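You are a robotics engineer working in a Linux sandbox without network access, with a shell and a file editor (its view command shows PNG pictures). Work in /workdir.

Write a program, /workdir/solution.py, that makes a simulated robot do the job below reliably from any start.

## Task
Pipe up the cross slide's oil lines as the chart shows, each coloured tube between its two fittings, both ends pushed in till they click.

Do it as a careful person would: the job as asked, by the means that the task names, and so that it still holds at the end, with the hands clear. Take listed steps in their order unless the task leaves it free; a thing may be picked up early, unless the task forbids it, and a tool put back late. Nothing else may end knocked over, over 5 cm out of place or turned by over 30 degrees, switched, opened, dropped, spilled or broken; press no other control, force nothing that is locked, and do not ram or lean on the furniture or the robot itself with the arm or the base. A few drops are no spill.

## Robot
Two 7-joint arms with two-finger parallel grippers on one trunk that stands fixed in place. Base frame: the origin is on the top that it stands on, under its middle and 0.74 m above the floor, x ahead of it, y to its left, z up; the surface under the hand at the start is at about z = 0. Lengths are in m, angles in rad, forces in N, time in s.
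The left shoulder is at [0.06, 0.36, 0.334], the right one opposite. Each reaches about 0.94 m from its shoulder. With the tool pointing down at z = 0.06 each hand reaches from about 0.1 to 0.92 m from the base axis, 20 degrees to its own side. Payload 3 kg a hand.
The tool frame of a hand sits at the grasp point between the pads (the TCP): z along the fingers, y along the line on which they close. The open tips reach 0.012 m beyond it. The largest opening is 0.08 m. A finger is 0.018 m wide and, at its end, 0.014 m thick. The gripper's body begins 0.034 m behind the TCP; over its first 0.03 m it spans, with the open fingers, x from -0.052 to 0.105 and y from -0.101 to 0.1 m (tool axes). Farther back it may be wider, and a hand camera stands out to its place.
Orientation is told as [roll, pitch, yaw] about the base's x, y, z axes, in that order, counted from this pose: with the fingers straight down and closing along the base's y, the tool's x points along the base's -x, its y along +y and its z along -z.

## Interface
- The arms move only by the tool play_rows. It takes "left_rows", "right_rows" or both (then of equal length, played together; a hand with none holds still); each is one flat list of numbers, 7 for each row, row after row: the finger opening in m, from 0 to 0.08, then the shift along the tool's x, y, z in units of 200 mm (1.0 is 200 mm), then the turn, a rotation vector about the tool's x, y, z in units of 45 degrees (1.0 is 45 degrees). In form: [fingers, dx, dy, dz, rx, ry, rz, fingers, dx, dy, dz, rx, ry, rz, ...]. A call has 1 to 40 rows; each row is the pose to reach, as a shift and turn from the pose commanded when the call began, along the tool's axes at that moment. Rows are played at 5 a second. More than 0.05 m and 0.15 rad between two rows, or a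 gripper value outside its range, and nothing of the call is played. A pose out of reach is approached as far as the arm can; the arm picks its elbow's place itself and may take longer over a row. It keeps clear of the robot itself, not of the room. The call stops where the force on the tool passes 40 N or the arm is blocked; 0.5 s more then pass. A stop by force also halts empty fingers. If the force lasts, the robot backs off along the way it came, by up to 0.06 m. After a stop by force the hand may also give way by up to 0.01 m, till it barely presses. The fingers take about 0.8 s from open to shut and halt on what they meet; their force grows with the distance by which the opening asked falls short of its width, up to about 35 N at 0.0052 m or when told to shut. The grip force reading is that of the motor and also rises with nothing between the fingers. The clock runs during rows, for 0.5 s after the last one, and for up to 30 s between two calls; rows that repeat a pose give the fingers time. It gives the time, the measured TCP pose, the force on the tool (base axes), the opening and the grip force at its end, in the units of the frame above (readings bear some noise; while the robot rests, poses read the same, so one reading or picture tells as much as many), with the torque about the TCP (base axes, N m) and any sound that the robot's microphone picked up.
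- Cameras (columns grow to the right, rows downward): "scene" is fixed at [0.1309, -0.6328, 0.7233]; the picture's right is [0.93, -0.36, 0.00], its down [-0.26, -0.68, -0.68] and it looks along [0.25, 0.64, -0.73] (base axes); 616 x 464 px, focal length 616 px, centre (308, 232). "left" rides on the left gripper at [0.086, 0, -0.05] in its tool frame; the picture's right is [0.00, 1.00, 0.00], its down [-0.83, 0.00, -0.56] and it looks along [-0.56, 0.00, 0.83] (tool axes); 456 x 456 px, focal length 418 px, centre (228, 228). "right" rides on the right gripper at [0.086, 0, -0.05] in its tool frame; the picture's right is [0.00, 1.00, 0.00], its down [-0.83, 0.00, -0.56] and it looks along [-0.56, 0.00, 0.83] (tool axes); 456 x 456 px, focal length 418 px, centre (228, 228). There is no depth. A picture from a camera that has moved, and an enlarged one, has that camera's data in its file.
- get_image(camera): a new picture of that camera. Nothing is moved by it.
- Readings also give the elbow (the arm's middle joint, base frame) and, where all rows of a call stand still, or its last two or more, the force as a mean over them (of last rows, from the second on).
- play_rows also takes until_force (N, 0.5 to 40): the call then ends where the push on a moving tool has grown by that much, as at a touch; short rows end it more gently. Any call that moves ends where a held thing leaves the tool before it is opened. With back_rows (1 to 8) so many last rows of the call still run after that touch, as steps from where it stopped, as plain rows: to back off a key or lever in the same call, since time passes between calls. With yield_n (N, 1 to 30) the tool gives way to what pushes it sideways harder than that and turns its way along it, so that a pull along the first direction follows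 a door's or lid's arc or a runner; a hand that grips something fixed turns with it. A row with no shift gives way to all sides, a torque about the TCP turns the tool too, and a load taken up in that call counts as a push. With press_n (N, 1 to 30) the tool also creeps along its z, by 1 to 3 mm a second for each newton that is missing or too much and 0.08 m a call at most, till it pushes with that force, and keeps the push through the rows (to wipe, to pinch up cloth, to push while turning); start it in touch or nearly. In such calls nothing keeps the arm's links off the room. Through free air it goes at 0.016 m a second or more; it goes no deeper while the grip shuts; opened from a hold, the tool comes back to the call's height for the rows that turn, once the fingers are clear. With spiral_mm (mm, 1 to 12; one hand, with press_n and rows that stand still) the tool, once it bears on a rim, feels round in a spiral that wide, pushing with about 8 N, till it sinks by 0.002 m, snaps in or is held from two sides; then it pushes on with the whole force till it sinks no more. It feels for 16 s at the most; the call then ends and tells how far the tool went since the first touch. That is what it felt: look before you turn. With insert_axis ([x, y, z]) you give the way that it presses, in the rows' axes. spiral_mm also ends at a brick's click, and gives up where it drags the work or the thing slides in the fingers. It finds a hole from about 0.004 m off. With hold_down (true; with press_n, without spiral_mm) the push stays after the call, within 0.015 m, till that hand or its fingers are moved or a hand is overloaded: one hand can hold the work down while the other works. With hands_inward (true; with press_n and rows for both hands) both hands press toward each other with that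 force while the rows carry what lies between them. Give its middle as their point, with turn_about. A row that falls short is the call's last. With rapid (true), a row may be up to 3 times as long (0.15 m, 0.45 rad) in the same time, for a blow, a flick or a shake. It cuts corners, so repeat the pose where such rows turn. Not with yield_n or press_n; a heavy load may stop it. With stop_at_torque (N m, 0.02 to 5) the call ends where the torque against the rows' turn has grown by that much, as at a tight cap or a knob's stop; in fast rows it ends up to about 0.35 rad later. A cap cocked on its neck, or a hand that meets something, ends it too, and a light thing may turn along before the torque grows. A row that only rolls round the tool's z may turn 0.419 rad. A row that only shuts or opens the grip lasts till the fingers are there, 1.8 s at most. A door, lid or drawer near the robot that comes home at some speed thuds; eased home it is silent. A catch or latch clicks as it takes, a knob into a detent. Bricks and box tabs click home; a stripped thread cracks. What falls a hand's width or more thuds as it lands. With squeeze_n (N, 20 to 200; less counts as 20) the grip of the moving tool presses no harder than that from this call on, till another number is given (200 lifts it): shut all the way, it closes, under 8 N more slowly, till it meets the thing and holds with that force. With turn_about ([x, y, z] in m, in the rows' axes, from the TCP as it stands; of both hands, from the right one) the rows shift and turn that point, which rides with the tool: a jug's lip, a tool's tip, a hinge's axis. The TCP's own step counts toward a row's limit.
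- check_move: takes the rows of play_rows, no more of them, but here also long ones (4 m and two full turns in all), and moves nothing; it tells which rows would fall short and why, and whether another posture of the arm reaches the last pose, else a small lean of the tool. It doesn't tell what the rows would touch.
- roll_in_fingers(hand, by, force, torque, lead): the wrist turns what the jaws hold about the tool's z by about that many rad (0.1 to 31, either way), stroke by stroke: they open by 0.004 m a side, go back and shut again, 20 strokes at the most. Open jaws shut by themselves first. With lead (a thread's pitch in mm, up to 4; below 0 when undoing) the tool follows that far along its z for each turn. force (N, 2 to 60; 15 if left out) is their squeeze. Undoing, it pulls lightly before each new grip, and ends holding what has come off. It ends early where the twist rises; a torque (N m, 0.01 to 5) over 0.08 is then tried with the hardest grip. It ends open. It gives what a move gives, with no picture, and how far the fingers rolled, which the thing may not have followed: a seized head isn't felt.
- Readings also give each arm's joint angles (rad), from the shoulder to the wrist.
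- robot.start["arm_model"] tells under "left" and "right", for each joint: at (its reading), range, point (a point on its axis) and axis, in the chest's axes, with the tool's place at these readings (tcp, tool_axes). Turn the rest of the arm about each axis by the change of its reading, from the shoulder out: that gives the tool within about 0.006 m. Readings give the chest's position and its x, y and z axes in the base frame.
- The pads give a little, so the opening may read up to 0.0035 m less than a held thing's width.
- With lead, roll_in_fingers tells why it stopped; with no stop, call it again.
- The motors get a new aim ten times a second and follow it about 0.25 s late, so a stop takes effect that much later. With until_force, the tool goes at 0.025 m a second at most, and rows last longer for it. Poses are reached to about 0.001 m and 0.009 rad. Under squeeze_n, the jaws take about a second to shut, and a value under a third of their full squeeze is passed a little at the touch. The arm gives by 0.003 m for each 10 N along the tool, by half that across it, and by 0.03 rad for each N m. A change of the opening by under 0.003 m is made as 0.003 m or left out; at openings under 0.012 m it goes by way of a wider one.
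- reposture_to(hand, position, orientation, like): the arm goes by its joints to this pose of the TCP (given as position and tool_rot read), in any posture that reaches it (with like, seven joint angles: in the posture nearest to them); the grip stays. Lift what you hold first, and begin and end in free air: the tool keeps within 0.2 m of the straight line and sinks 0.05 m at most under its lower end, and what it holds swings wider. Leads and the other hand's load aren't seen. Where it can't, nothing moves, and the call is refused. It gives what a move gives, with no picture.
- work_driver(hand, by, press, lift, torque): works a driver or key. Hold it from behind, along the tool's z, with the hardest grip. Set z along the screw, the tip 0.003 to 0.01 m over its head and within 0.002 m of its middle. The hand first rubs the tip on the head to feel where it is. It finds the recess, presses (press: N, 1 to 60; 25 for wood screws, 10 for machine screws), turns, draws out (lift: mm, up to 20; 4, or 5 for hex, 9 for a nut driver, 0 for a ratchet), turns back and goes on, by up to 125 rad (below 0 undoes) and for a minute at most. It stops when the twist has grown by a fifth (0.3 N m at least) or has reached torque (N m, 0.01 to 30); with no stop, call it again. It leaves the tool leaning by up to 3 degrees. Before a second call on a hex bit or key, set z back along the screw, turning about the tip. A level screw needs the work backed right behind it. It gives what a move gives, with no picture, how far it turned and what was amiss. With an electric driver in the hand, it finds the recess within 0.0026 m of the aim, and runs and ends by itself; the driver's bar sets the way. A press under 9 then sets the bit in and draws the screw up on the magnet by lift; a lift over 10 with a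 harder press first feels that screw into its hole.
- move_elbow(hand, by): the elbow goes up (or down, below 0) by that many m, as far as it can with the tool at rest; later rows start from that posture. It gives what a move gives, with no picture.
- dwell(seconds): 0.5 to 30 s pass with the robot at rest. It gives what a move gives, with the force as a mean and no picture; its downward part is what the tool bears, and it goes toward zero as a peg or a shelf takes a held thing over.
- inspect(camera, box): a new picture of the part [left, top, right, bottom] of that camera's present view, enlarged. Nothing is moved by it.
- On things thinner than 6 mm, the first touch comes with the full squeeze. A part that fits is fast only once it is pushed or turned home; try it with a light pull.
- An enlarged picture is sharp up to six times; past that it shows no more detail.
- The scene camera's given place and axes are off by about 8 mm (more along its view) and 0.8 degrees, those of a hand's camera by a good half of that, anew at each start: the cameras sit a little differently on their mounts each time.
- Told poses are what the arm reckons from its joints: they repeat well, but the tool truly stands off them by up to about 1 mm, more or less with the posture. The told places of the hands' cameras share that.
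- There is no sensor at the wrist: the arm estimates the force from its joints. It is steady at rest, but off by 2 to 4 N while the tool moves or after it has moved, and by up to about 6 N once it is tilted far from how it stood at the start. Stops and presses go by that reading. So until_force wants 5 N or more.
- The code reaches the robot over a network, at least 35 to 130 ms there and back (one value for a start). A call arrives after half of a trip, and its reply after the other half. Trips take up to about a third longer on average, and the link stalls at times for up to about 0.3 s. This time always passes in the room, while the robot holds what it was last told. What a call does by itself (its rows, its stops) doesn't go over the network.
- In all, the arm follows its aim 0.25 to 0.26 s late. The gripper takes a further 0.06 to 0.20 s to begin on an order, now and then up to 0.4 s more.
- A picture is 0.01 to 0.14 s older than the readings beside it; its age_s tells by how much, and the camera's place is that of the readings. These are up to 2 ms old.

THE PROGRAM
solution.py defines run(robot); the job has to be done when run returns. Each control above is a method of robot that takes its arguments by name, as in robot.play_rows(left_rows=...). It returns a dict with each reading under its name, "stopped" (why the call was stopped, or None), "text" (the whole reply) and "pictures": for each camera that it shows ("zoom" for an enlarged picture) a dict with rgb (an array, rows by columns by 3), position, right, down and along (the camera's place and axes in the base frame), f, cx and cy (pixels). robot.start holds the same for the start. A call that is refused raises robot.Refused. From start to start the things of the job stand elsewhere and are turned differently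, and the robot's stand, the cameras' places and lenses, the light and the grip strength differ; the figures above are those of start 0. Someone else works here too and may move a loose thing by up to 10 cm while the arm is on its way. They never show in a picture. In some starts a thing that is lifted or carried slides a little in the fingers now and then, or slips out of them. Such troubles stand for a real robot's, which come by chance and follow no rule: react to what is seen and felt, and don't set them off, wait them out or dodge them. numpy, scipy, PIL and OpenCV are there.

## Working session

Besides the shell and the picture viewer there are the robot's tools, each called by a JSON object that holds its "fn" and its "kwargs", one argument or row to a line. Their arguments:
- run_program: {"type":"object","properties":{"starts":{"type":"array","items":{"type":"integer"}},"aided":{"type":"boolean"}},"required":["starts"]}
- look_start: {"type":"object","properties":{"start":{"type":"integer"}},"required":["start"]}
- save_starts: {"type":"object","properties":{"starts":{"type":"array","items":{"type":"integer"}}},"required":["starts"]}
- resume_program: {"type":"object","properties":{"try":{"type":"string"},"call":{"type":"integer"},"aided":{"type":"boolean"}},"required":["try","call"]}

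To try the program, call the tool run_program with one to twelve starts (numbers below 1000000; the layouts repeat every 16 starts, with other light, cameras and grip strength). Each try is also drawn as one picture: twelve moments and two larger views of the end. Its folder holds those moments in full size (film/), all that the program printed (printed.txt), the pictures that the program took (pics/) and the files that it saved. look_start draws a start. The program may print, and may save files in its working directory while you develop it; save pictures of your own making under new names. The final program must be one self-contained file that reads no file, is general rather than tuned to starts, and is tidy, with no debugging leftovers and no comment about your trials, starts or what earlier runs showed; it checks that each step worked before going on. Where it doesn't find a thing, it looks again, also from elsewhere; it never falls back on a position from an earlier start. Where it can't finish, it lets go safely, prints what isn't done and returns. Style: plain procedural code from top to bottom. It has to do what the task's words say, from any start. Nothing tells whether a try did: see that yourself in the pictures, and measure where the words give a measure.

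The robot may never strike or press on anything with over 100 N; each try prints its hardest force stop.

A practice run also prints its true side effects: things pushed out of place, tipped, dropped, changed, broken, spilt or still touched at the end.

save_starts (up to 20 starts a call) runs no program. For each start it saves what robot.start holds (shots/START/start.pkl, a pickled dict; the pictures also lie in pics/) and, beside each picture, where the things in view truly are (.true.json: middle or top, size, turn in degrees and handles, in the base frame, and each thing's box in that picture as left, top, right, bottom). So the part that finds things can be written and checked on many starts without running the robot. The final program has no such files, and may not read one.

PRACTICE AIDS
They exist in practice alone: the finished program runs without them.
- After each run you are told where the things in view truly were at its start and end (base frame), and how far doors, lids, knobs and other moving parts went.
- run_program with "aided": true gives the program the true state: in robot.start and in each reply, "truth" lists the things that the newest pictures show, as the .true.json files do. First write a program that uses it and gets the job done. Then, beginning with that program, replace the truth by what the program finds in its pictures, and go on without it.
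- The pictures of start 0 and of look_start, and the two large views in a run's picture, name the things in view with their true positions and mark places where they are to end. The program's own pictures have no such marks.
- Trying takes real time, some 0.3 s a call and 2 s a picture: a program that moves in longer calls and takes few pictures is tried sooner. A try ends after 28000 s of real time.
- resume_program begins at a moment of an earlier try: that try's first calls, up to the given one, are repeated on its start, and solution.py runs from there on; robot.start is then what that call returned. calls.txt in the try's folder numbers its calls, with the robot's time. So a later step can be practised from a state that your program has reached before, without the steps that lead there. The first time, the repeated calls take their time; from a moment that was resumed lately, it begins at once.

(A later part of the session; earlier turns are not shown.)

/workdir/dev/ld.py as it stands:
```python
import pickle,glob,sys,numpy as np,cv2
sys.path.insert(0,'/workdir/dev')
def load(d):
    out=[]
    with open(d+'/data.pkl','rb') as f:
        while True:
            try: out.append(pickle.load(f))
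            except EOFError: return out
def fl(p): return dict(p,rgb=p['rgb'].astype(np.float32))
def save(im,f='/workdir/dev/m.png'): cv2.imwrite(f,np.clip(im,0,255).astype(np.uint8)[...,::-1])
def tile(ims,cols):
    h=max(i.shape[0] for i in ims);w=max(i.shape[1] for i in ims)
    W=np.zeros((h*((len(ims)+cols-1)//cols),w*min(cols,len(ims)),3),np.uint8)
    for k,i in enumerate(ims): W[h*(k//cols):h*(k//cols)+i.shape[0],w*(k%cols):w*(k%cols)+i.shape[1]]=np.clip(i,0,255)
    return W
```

```bash
cd /workdir; sed -n 340,700p dev/part3.py
```

```text
def fitting_top(name):
    return placed(FITTINGS[name], cell.rig)


def anchor_of(fitting):
    """The fitting that holds the other end of this fitting's tube, or None while that end is loose."""
    return cell.partner[fitting] if cell.partner[fitting] in cell.seated else None


def lean_at(fitting):
    return OILER_LEAN if fitting == 'OUT' else 0.0


def seating_pose(fitting, yaw, height):
    """The pose that holds a plug upright with its tip so high over a fitting."""
    return pose_at(fitting_top(fitting) + (0, 0, height + TIP_IN_TAKER), yaw, lean_at(fitting), FRONT_IN_TAKER)


def bear_down(hand):
    down = axes_of(cell.pose[hand]).T @ (0, 0, -1)
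    note(cell.robot.play_rows(**{hand + '_rows': [0.0] * 35}, press_n=22, spiral_mm=4, insert_axis=down.tolist()))
    cell.calls += 1  #DBG


def press(hand, fitting, yaw):
    """From just over a fitting, push the held plug in; tell whether it clicked."""
    move(hand, seating_pose(fitting, yaw, -0.004), speed=0.012, until_force=6)
    heard = cell.reply['text']
    touch = (cell.pose[hand] - seating_pose(fitting, yaw, 0))[2]  #DBG
    bear_down(hand)
    log('PRESS', fitting, round(touch * 1000, 1), [l.replace('tool went since the first touch', '')[:60] for l in cell.reply['text'].split('\n') if not l.startswith(('left_', 'right_', 'chest', 't:', 'truth')) and 'allow' not in l and 'it sank and' not in l], np.round((cell.pose[hand] - seating_pose(fitting, yaw, -0.01))[:3] * 1000, 1), width(hand))  #DBG
    return 'heard: snap' in heard + cell.reply['text']


def release(hand, fitting):
    """Let a seated plug go. The fingers spread as they rise, so that its tube slides off them."""
    set_fingers(hand, PICK_OPENING)
    here = cell.pose[hand]
    move(hand, raised(here, 0.02), speed=0.1)
    spread = fitting_top(fitting) + (0, 0, 0.02) + np.outer((-0.05, -0.035, 0.035, 0.05), axes_of(here)[:, 1])
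    set_fingers(hand, 0.07 if clearance(spread, fitting) > 0.008 else 0.04)
    move(hand, raised(here, 0.08), speed=0.05)
    travel(hand, eased(hand, raised(here, 0.16)), speed=0.12)


def sweep(hand, fitting, yaw, radius):
    """Circle outward with the plug's tip, to shove aside a tube that lies across the fitting."""
    middle = seating_pose(fitting, yaw, 0.002)
    circle = []
    for angle in np.arange(0, 4 * np.pi, np.pi / 6):
        pose = middle + np.r_[radius * min(angle / (2 * np.pi), 1) * ahead(angle), 0, 0, 0]
        while hand_clearance(pose, fitting) < 0.002 and np.linalg.norm(pose - middle) > 0.002:
            pose = middle + 0.8 * (pose - middle)
        circle.append(pose)
    move(hand, middle, *circle, raised(middle, 0.004), speed=0.05)


def push_in(hand, fitting, yaw):
    """Bring the held plug to a fitting and seat it; tell whether it clicked."""
    over = eased(hand, seating_pose(fitting, yaw, 0.10))
    if not (travel(hand, over, speed=0.15) and move(hand, seating_pose(fitting, yaw, 0.04), seating_pose(fitting, yaw, 0.007), speed=0.08)):
        return False
    for radius in (0.02, 0.03, 0.024) if fitting in cell.covered else (0.0, 0.018, 0.028):
        if radius:
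            sweep(hand, fitting, yaw, radius)
        if not holding(hand):
            break
        keep('hover', pic=small(shoot(hand, [128, 240, 328, 440])), pose=cell.pose[hand], fitting=fitting)  #DBG
        if press(hand, fitting, yaw):
            release(hand, fitting)
            snap('seated')  #DBG
            return True
        keep('failed', pic=small(shoot(hand, [128, 240, 328, 440])), pose=cell.pose[hand], fitting=fitting)  #DBG
        height = (cell.pose[hand] - seating_pose(fitting, yaw, 0.0))[2]
        move(hand, raised(cell.pose[hand], 0.006 - height), speed=0.04)
        if height < -TIP_IN_TAKER - 0.003:  # the plug has slid up in the fingers
            break
    move(hand, raised(cell.pose[hand], 0.03), over, speed=0.1)
    return False


def regrip(fitting):
    """Take hold of a seated plug, each time from another side; tell whether its hand holds it."""
    seat = cell.seated[fitting]
    grips = [seating_pose(fitting, seat.yaw + turn, seat.lift - TIP_IN_TAKER) for turn in (0.0, 0.6, -0.6, 1.1, -1.1)]
    grips = grips[:1] + [grip for grip in grips[1:] if hand_clearance(grip, fitting) > 0.003 and low_margin(seat.hand, grip) > 0]
    hand, grip = seat.hand, grips[seat.misses % len(grips)]
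    cell.opening[hand] = PICK_OPENING
    if fly(hand, eased(hand, raised(grip, 0.14))) and move(hand, raised(grip, 0.04), speed=0.08):
        move(hand, grip, speed=0.02, until_force=12)
    if distance_to(hand, grip) < 0.006:
        rows = [value for opening in (0.022, 0.018, 0.015, 0.012, 0.0, 0.0) for value in (opening, 0, 0, 0, 0, 0, 0)]
        note(cell.robot.play_rows(**{hand + '_rows': rows}, yield_n=3, squeeze_n=20))
        cell.calls += 1; log('REGRIP', fitting, width(hand), cell.reply[hand + '_gripper_force'], cell.reply[hand + '_ft_force'], cell.reply['stopped'], np.round((cell.pose[hand] - grip) * 1000))  #DBG
        set_fingers(hand, 0.0 if holding(hand) and not cell.reply['stopped'] else PICK_OPENING, squeeze_n=200)
        if holding(hand):
            return True
    seat.misses += 1
    release(hand, fitting)
    return False


def insert(hand, colour, fitting):
    """Seat the plug that a hand holds upright; lay it down again if it won't go in."""
    yaw = 0.0
    if anchor_of(fitting) is None and holding(hand):
        cell.places[colour], yaw = lay_out(hand, fitting)
    if holding(hand) and push_in(hand, fitting, yaw):
        cell.seated[fitting] = SimpleNamespace(colour=colour, hand=hand, yaw=yaw, lift=0.0, misses=0, pushed_again=False)
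    else:
        set_aside(hand, None, colour, fitting)


def set_aside(hand, grasp, colour, fitting):
    """Lay down what is left in a hand, within the length of its tube."""
    if width(hand) < 0.0007:
        let_go(hand)
    elif anchor_of(fitting):
        cell.places[colour] = put_down(hand, grasp, fitting_top(anchor_of(fitting)), (0.22, 0.18, 0.25), fitting)
    else:
        cell.places[colour] = put_down(hand, grasp, cell.places[colour], (0.12, 0.16, 0.08), fitting)


def refit(fitting):
    """Draw a seated plug and put it in anew, which also lays its tube out afresh if the other end is loose."""
    seat, popped = cell.seated[fitting], cell.popped
    if not regrip(fitting):
        return
    move(seat.hand, raised(cell.pose[seat.hand], 0.025), speed=0.03)
    if holding(seat.hand):
        del cell.seated[fitting]
        cell.popped = popped
        insert(seat.hand, seat.colour, fitting)
    else:
        seat.misses += 1
        let_go(seat.hand)


def push_home(fitting):
    """Push a plug home that stands too high. If that has not helped, a tube lies under it, and it is fitted anew."""
    seat = cell.seated[fitting]
    print('home' + fitting, end=' '); log('=====', seat.colour, 'HOME', fitting)  #DBG
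    if seat.pushed_again:
        cell.covered.add(fitting)
        refit(fitting)
    elif regrip(fitting):
        bear_down(seat.hand)
        release(seat.hand, fitting)
        seat.pushed_again = True


# ---------------------------------------------------------------- checking the seats
# A plug's outline is fitted to enlarged pictures from several sides, each lined up by the outline of the fitting.

CHECK_VIEWS = (('left', -0.9, -0.2), ('left', -0.3, -0.05), ('right', 0.3, -0.05), ('right', 0.9, -0.2))


def hexagon_edges(radius, low, high, spin):
    """Short pieces of the edges of an upright hexagon, as pairs of ends."""
    corners = np.array([radius * ahead(spin + turn) for turn in np.radians(np.arange(0, 361, 60))])
    foot, head = corners + (0, 0, low), corners + (0, 0, high)
    edges = ((foot[:-1], foot[1:]), (head[:-1], head[1:]), (foot[1:], head[1:]))
    lines = np.concatenate([np.linspace(start, end, 5, axis=1) for start, end in edges])
    return np.stack([lines[:, :-1], lines[:, 1:]], 2).reshape(-1, 2, 3)


def with_slopes(picture, point):
    """The picture, with the change of its colours for each millimetre at a point."""
    per_mm = np.float32(0.001 * picture['f'] / np.linalg.norm(picture['eye'] - point))
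    soft = cv2.GaussianBlur(np.log(picture['rgb'] + 20), (0, 0), 0.25 * float(per_mm))
    return dict(picture, slopes=[per_mm * np.gradient(soft, axis=axis) for axis in (1, 0)])


def outline_fit(picture, top, edges, shifts, leans):
    """How well the near edges of a solid on a fitting show, for each of some shifts and leans."""
    middles, sight = edges.mean(1), (picture['eye'] - top)[:2]
    near = middles[:, :2] @ sight > -0.35 * np.linalg.norm(sight) * np.linalg.norm(middles[:, :2], axis=1)
    along = np.diff(project(picture, top + edges[near]), axis=1)[:, 0]
    along /= np.linalg.norm(along, axis=1, keepdims=True)
    points = top + middles[near] + shifts[:, None] + leans[:, None] * (middles[near, 2:] + 0.004)
    pixels = (project(picture, points) - 0.5).astype(np.float32)
    right, down = (cv2.remap(slope, pixels, None, cv2.INTER_LINEAR) for slope in picture['slopes'])
    across = np.linalg.norm(right * along[:, 1:] - down * along[:, :1], axis=2)
    askew = np.linalg.norm(right * along[:, :1] + down * along[:, 1:], axis=2)
    return ((across - askew) / (across + askew + 0.25)).mean(1)


def seat_state(pictures, top):
    """How plainly a plug shows in a fitting, and how far it stands out of it."""
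    slips, leans = (level_grid((0, 0), half, step, 0.0).reshape(-1, 3) for half, step in ((0.0026, 0.0002), (0.12, 0.024)))
    lifts, leans = map(np.array, zip(*product(np.arange(-0.001, 0.0081, 0.0005)[:, None] * (0, 0, 1), leans)))
    fitting = hexagon_edges(0.0085, -0.0087, 0.0, cell.rig[3] + np.pi / 6)
    plugs = [hexagon_edges(0.0068, 0.0009, 0.0219, spin) for spin in np.radians(np.arange(0, 60, 7.5))]
    fits, weights = [], []
    for picture in pictures:
        picture = with_slopes(picture, top)
        lined_up = outline_fit(picture, top, fitting, slips, 0 * slips)
        fits.append([outline_fit(picture, top + slips[lined_up.argmax()], plug, lifts, leans) for plug in plugs])
        weights.append(max(lined_up.max(), 0.01) ** 2)
    fit = np.average(fits, 0, weights).max(0)
    return fit.max(), lifts[fit.argmax(), 2]


def check_seats():
    """Look at the seated plugs; forget those that are out, and give the fittings where one stands too high."""
    pictures = {name: [] for name in cell.seated}
    for hand, yaw, tilt in CHECK_VIEWS[::-1 if cell.busy == 'right' else 1]:
        cell.opening[hand] = 0.08
        fly(hand, eased(hand, view_pose(placed((0.07, 0, 0.05), cell.rig), 0.35, yaw, tilt)))
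        keep('whole', pic=small(shoot(hand)), truth=cell.reply.get('truth'))  #DBG
        for name in pictures:
            pictures[name].append(enlarged(hand, fitting_top(name) + (0, 0, 0.01), 0.03))
    keep('check', pics={n: [small(p) for p in v] for n, v in pictures.items()}, seated={n: s.colour for n, s in cell.seated.items()}, rig=cell.rig, truth=cell.reply.get('truth'))  #DBG
    states = {name: seat_state(views, fitting_top(name)) for name, views in pictures.items()}
    log('CHECK', ' '.join(f'{n}:{s[0]:.2f}/{s[1] * 1000:.1f}' for n, s in states.items()))  #DBG
    print('check', *[f'{n}:{s[0]:.2f}/{s[1] * 1000:.1f}' for n, s in states.items() if s[0] < 0.3 or s[1] > 0.0012], end='; ')  #DBG
    for name, (plainness, lift) in states.items():
        cell.seated[name].lift = lift
        if plainness < 0.19:
            del cell.seated[name]
    cell.popped = False
    return [name for name, seat in cell.seated.items() if seat.lift > 0.0012]


# ---------------------------------------------------------------- the job

PATIENCE = 3200


def find_grasp(colour, fitting):
    """A way to take a loose plug, looked for where it should be and then from all round; or else to take the tube."""
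    place, anchor = cell.places[colour], anchor_of(fitting)
    around = fitting_top(anchor)[1] + np.array([-0.2, 0, 0.2]) if anchor else cell.rig[1] + SURVEY_ASIDES
    views = [(x, y, yaw) for x, yaw in ((0.28, 0.0), (0.42, 0.5)) for y in sorted(around, key=lambda y: abs(y - place[1]))]
    doubtful = []
    for count, (x, y, yaw) in enumerate([(*place[:2], 0.0), *views[:3 if anchor else None]]):
        picture = look_down(x, y, yaw, colour)
        plugs = [plug for plug in on_bench(picture, colour) if not anchor or np.linalg.norm(plug.point - fitting_top(anchor)) < 0.36]
        plugs = plugs[:1 if anchor else 2]
        choice = choose_grasp([plug for plug in plugs if plug.score > PLAIN_SCORE], fitting)
        if not choice:
            doubtful += plugs if anchor else plugs + [find for find in on_bench(picture, colour, tube_score) if find.score > 0.6][:12]
            choice = choose_grasp(doubtful, fitting) if count >= len(around) else None
        if choice:
            return choice
    return None


def passing_place(anchor):
    """Where to change hands: high enough for a free tube to hang, or just behind the end that is seated."""
    if anchor is None:
        return np.array([cell.rig[0] - 0.03, 0.0, 0.48])
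    x, y, z = fitting_top(anchor)
    y = np.clip(y, -0.08, 0.22)
    return np.array([max(x + 0.05, 0.37 + 0.4 * max(y - 0.1, 0)), y, z + 0.18])


def fit_end(colour, fitting):
    """One try at bringing a loose end of a tube into a fitting; tell whether there was anything to try."""
    choice, anchor = find_grasp(colour, fitting), anchor_of(fitting)
    if choice is None:
        cell.failures.clear()
        if anchor:
            refit(anchor)
        return anchor is not None
    find, giver, grasp = choice
    cell.places[colour] = find.point
    front = pick(giver, find, grasp)
    if front is None:
        return True
    if grasp in GIVING_GRASPS and hand_over(giver, front, passing_place(anchor), lean_at(fitting)):
        insert(OTHER[giver], colour, fitting)
    elif grasp in GIVING_GRASPS or anchor:
        set_aside(cell.busy, grasp if cell.busy == giver else None, colour, fitting)
    else:
        cell.places[colour] = put_down(giver, grasp, find.point, (0.22, 0.18, 0.25) if find.is_plug else (0.28, 0.22, 0.34), fitting)
    return True


def connect(colour, ends):
    """Seat both ends of a tube, the one at the oiler or else the one at the manifold first."""
    for _ in range(14):
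        empty = [name for name in ends if name not in cell.seated]
        if not empty or cell.reply['t'] > PATIENCE:
            break
        cell.colour = colour; log('=====', colour, empty[0])  #DBG
        if not fit_end(colour, empty[0]):
            print(colour[0] + '??', end=' ')  #DBG
            break
        print(colour[0] + empty[0] + '-+'[empty[0] in cell.seated] + str(round(cell.reply['t'])) + 'pop' * cell.popped, end=' ')  #DBG
        if cell.popped:
            check_seats()


def pipe_up():
    """Do the job; give what is left undone, in words."""
    for hand in HANDS:
        park(hand)
    if not (find_rig() or find_rig()):
        return 'no tube is fitted, since the fittings were not found'
    lines = read_chart()
    if lines is None:
        return 'no tube is fitted, since the chart could not be read'
    if lines != {'red': ('OUT', 'IN'), 'yellow': ('1', 'WAY'), 'green': ('2', 'GIB'), 'white': ('3', 'NUT'), 'orange': ('4', 'STOP'), 'black': ('5', 'SCREW')}: print('CHART', lines)  #DBG
    cell.partner = {near: far for ends in lines.values() for near, far in (ends, ends[::-1])}
    cell.places = survey()
    nearest_first = sorted(lines, key=lambda colour: abs(cell.places[colour][1] - cell.rig[1]))
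    too_high = []
    for _ in range(6):
        for fitting in too_high:
            push_home(fitting)
        for colour in nearest_first:
            connect(colour, lines[colour])
        too_high = check_seats()
        undone = [f'the {colour} tube is not home in {name}' for colour, ends in lines.items() for name in ends
                  if name in too_high or name not in cell.seated]
        if not undone: break  #DBG
        if cell.reply['t'] > PATIENCE + 100: break  #DBG
        if not undone:
            break
    return ', '.join(undone)


def stand_clear():
    """Let down whatever is still held, and park both hands."""
    for hand in sorted(HANDS, key=lambda hand: hand != cell.busy):
        if cell.opening[hand] == 0:
            move(hand, raised(cell.pose[hand], min(0.08 - cell.pose[hand][2], 0)), speed=0.025, until_force=6)
            let_go(hand)
        park(hand)


def run(robot):
    begin(robot)
    try:
        undone = pipe_up()
    except robot.Refused as refusal:
        undone = f'the lines at {[name for name in FITTINGS if name not in cell.seated]}, since a call was refused: {refusal}'
    stand_clear()
    print(f'Not done: {undone}.' if undone else 'All six lines are piped up.')
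```

```bash
cd /workdir/dev; cat mock.py; (timeout 500 python mock.py ../solution.py 1 2 3 > /tmp/m1.txt 2>&1 &) ; timeout 500 python mock.py ../solution.py 4 5 6 2>&1 | tail -20; sleep 20; tail -20 /tmp/m1.txt
```

```text
"""Kinematic smoke test: python mock.py FILE SEEDS..."""
import sys,os,importlib.util,numpy as np,time
from types import SimpleNamespace
from scipy.spatial.transform import Rotation as R
spec=importlib.util.spec_from_file_location('sol',sys.argv[1]);S=importlib.util.module_from_spec(spec);spec.loader.exec_module(S)
os.makedirs('/tmp/mock',exist_ok=True);os.chdir('/tmp/mock')
if hasattr(S,'keep'): S.keep=lambda *a,**k:None
class Robot:
    class Refused(Exception): pass
    def __init__(s,rng):
        s.rng=rng;s.t=0;s.p={'left':np.array([.52,.3,.33]),'right':np.array([.56,-.11,.25])};s.A={h:S.FINGERS_DOWN.copy() for h in s.p};s.w={h:.08 for h in s.p};s.start=s.reply();s.worst=(1,None)
    def reply(s,text='',stopped=None):
        r=dict(t=s.t,text=text,stopped=stopped)
        for h in s.p:
            r.update({h+'_position':s.p[h].tolist(),h+'_tool_rot':R.from_matrix(s.A[h]@S.FINGERS_DOWN).as_euler('xyz').tolist(),h+'_gripper_width':s.w[h],h+'_gripper_force':0,h+'_ft_force':[0,0,0],h+'_joint angles':S.PARKED_JOINTS})
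        return r
    def play_rows(s,**k):
        text='';stop=None
        for h in s.p:
            if h+'_rows' in k:
                rows=np.reshape(k[h+'_rows'],(-1,7));assert 1<=len(rows)<=40
                P=np.r_[[[0,0,0]],rows[:,1:4]*.2];Q=R.from_rotvec(np.r_[[[0,0,0]],rows[:,4:]*np.pi/4])
                assert np.linalg.norm(np.diff(P,axis=0),axis=1).max()<=.05 and (Q[:-1].inv()*Q[1:]).magnitude().max()<=.15 and 0<=rows[0,0]<=.08
                n=len(rows)-1
                if 'until_force' in k and s.rng.random()<.15: n=0;stop='uf'
                for i in range(0,n+1,2):
                    pts=S.HAND_POINTS@(s.A[h]@Q[i+1].as_matrix()).T+s.p[h]+s.A[h]@P[i+1]
                    if hasattr(S.cell,'rig') and pts[:,0].max()>S.cell.rig[0]+.45: print('WALL',h,pts[:,0].max().round(3),[f.name for f in __import__('traceback').extract_stack()[-6:-1]])
                s.p[h]=s.p[h]+s.A[h]@P[n+1];s.A[h]=s.A[h]@Q[n+1].as_matrix();s.t+=.5+.2*len(rows)
                if rows[-1,0]>0: s.w[h]=rows[-1,0]
                elif s.w[h]>.0165: s.w[h]=s.rng.choice([.0112,0,.002,.0164],p=[.88,.04,.04,.04])
                elif s.rng.random()<.01: s.w[h]=0
        if 'press_n' in k and s.rng.random()<.6: text='heard: snap'
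        if s.rng.random()<.003: text+='heard: pop'
        return s.reply(text,stop)
    def check_move(s,**k): return dict(text='fall short' if s.rng.random()<.05 else '')
    def pic(s,h,key):
        A=s.A[h];d=A@np.array([-.826,0,-.563])
        return dict(s.reply(),pictures={key:dict(rgb=s.rng.integers(90,110,(456,456,3),dtype=np.uint8),position=s.p[h]+A@S.CAMERA_PLACE,right=A[:,1],down=d,along=A@S.CAMERA_AHEAD,f=418,cx=228,cy=228)})
    def get_image(s,camera): return s.pic(camera if camera!='scene' else 'left',camera)
    def inspect(s,camera,box):
        assert all(type(v) is int and 0<=v<=456 for v in box),box
        return s.pic(camera,'zoom')
    def reposture_to(s,**k): raise s.Refused('no')
for seed in map(int,sys.argv[2:]):
    rng=np.random.default_rng(seed);vars(S.cell).pop('rig',None)
    def find_rig(): S.cell.rig=np.array([rng.choice([.27,.32]),rng.choice([0,.05,.15]),0,0]);return True
    def on_bench(picture,colour,score=S.plug_score):
        if rng.random()<.35: return []
        p=picture['eye']+rng.uniform(-.1,.1,3);p[2]=.006
        return [SimpleNamespace(colour=colour,point=p,yaw=rng.uniform(-3,3),is_plug=score is S.plug_score,score=.7,clutter=0.)]
    S.find_rig=find_rig;S.on_bench=on_bench
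    S.read_chart=lambda:{'red':('OUT','IN'),'yellow':('1','WAY'),'green':('2','GIB'),'white':('3','NUT'),'orange':('4','STOP'),'black':('5','SCREW')}
    S.finds_in=lambda picture,colour,score,centre,half,step,yaws:[SimpleNamespace(colour=colour,point=centre,yaw=yaws[15],is_plug=True,score=.7,clutter=0.)]*(rng.random()<.9)
    S.seat_state=lambda p,t:(rng.choice([.5,.1],p=[.95,.05]),rng.choice([0,.003],p=[.93,.07]))
    S.note_clutter=lambda *a:None
    t0=time.time();S.run(Robot(rng));print(time.time()-t0)
    connect(colour, lines[colour])
    ~~~~~~~^^^^^^^^^^^^^^^^^^^^^^^
  File "/workdir/dev/../solution.py", line 1229, in connect
    if not fit_end(colour, empty[0]):
           ~~~~~~~^^^^^^^^^^^^^^^^^^
  File "/workdir/dev/../solution.py", line 1202, in fit_end
    choice, anchor = find_grasp(colour, fitting), anchor_of(fitting)
                     ~~~~~~~~~~^^^^^^^^^^^^^^^^^
  File "/workdir/dev/../solution.py", line 1182, in find_grasp
    choice = choose_grasp([plug for plug in plugs if plug.score > PLAIN_SCORE], fitting)
  File "/workdir/dev/../solution.py", line 758, in choose_grasp
    options.append((grasp_cost(find, hand, grasp, fitting, failures) + 50 * max(0.015 - margin, 0), find, hand, grasp))
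                    ~~~~~~~~~~^^^^^^^^^^^^^^^^^^^^^^^^^^^^^^^^^^^^^^
  File "/workdir/dev/../solution.py", line 739, in grasp_cost
    cost = grasp.cost + hindrance(find, grasp) - 2 * find.score
                        ~~~~~~~~~^^^^^^^^^^^^^
  File "/workdir/dev/../solution.py", line 731, in hindrance
    along, side = offsets(find.things)
                          ^^^^^^^^^^^
AttributeError: 'types.SimpleNamespace' object has no attribute 'things'
    connect(colour, lines[colour])
    ~~~~~~~^^^^^^^^^^^^^^^^^^^^^^^
  File "/workdir/dev/../solution.py", line 1229, in connect
    if not fit_end(colour, empty[0]):
           ~~~~~~~^^^^^^^^^^^^^^^^^^
  File "/workdir/dev/../solution.py", line 1202, in fit_end
    choice, anchor = find_grasp(colour, fitting), anchor_of(fitting)
                     ~~~~~~~~~~^^^^^^^^^^^^^^^^^
  File "/workdir/dev/../solution.py", line 1182, in find_grasp
    choice = choose_grasp([plug for plug in plugs if plug.score > PLAIN_SCORE], fitting)
  File "/workdir/dev/../solution.py", line 758, in choose_grasp
    options.append((grasp_cost(find, hand, grasp, fitting, failures) + 50 * max(0.015 - margin, 0), find, hand, grasp))
                    ~~~~~~~~~~^^^^^^^^^^^^^^^^^^^^^^^^^^^^^^^^^^^^^^
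  File "/workdir/dev/../solution.py", line 739, in grasp_cost
    cost = grasp.cost + hindrance(find, grasp) - 2 * find.score
                        ~~~~~~~~~^^^^^^^^^^^^^
  File "/workdir/dev/../solution.py", line 731, in hindrance
    along, side = offsets(find.things)
                          ^^^^^^^^^^^
AttributeError: 'types.SimpleNamespace' object has no attribute 'things'
```

```bash
cd /workdir/dev; sed -i 's/clutter=0\.)/own=np.array([[0,0,0.]]),things=np.zeros((0,3)),bulk=np.zeros(0))/' mock.py; (timeout 500 python mock.py ../solution.py 1 2 3 > /tmp/m1.txt 2>&1 &) ; timeout 500 python mock.py ../solution.py 4 5 6 2>&1 | tail -20 | cut -c1-400; sleep 20; tail -20 /tmp/m1.txt | cut -c1-400; cat t28.py
```

```text
rOUT-43 rOUT-48 rOUT-68 rOUT+134 rIN-173 rIN-192 rIN-213 rIN-237 rIN-255 rIN-284 rIN+350 o4-377 o4+448 oSTOP+506 b5-566 b5-574 b5-601 b5-619 b5+682 bSCREW-704 bSCREW-712 bSCREW-747 bSCREW-795 bSCREW-814 bSCREW+873 w3-893 w3-901 w3-919 w3-940 w3-957 w3+1032 wNUT-1087 wNUT+1144 g2-1179 g2+1241 gGIB-1279 gGIB+1334 y1+1410 yWAY-1431 yWAY-1466 yWAY-1498 yWAY-1523 yWAY-1553 yWAY-1566 yWAY-1576 yWAY+1635
26.89046287536621
rOUT+86 rIN+139 b5-180 b5+250 bSCREW+316 w3-330 w3-361 w3-399 w3+464 wNUT+536 y1-560 y1-594 y1-632 y1-686 y1+744 yWAY-774 yWAY-857 yWAY+916 o4+1000 oSTOP+1058 g2+1139pop check 1:0.10/0.0; gGIB+1212pop check STOP:0.10/0.0; check; y1-1272 y1-1307 y1-1333 y1-1365 y1-1400 y1-1438 y1+1503 oSTOP-1525 oSTOP-1556 oSTOP-1588 oSTOP-1607 oSTOP-1642 oSTOP-1675 oSTOP-1695 oSTOP+1759 check 2:0.50/3.0; home2 che
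33.41752076148987
rOUT-112 rOUT+172 rIN-210 rIN-264 rIN+317 y1-362 y1-399 y1+459 yWAY-483 yWAY+541 b5-575 b5-602 b5+687 bSCREW-765pop check WAY:0.10/0.0; bSCREW-803 bSCREW+865 o4-889 o4+955 oSTOP+1007 g2+1067 gGIB-1076 gGIB-1102 gGIB-1134 gGIB+1202 w3-1214pop check; w3-1261 w3-1267 w3+1326pop check OUT:0.10/3.0; wNUT+1422 check; rOUT-1467 rOUT-1517 rOUT-1528 rOUT-1566 rOUT+1632 yWAY-1644 yWAY+1693 check IN:0.50/3.0
25.964635133743286
from ld import *
import s2 as S,time,re
from types import SimpleNamespace
S.log=lambda *a:None
A=pickle.load(open('/tmp/att.pkl','rb'))
print('weak real',sorted((round(a['study']['plug'].score,2),a['study']['plug'].colour[0],round(a['study']['plugs'][0].score,2)) for a in A if a['study'] and a['study']['plugs'] and a['study']['plug'].score<0.52))
ims=[];n=0
for a in A:
    if not a['study'] or not a['study']['plugs']: continue
    f=a['study']['plug']
    if f.clutter<0.2 and a['w']: continue
    S.cell.rig=a['rig']; S.cell.seated={}; S.cell.failures=[]
    fit=[l.split()[4] for l in open('../runs/'+a['run']+'/log.txt') if '=====' in l and int(l[1:].split()[0])<=a['call']][-1]
    pic=fl(a['look']['pic']); t=time.time()
    plugs=[p for p in S.on_bench(pic,f.colour) if p.score>0.45][:2 if fit in('OUT',*'12345') else 1]
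    c=S.choose_grasp(plugs,fit); n+=1
    bad=a['high']>5 or not a['w']
    kind=lambda fw:'GIVE' if fw>0 else 'shift' if fw>-0.02 else 'neck'
    if bad or not c or kind(c[2].forward)!=kind(a['grasp'][0]):
        print(a['run'],a['call'],f.colour,fit,'was',kind(a['grasp'][0]),'BAD' if bad else 'ok','now',c and (kind(c[2].forward),c[1],np.round(c[2],2).tolist(),round(S.hindrance(c[0],c[2]),1)),round(time.time()-t,1))
        if c:
            g=c[2]; grid=S.level_grid(c[0].point,0.08,0.000625,S.AXIS_HEIGHT); im=S.colours_at(pic,grid)
            off=grid-c[0].point-g.forward*S.ahead(c[0].yaw); y=c[0].yaw+g.turn
            foot=(np.abs(off@S.ahead(y))<0.009)&(np.abs(np.abs(off@S.ahead(y+np.pi/2))-g.opening/2-0.007)<0.007)
            im[foot]=im[foot]*0.6+[0,0,100]; cv2.putText(im,a['run'][-2:]+' '+str(a['call'])+(' BAD' if bad else ''),(4,14),0,0.5,(255,255,255)); ims.append(im)
print(n); save(tile(ims,8))
```

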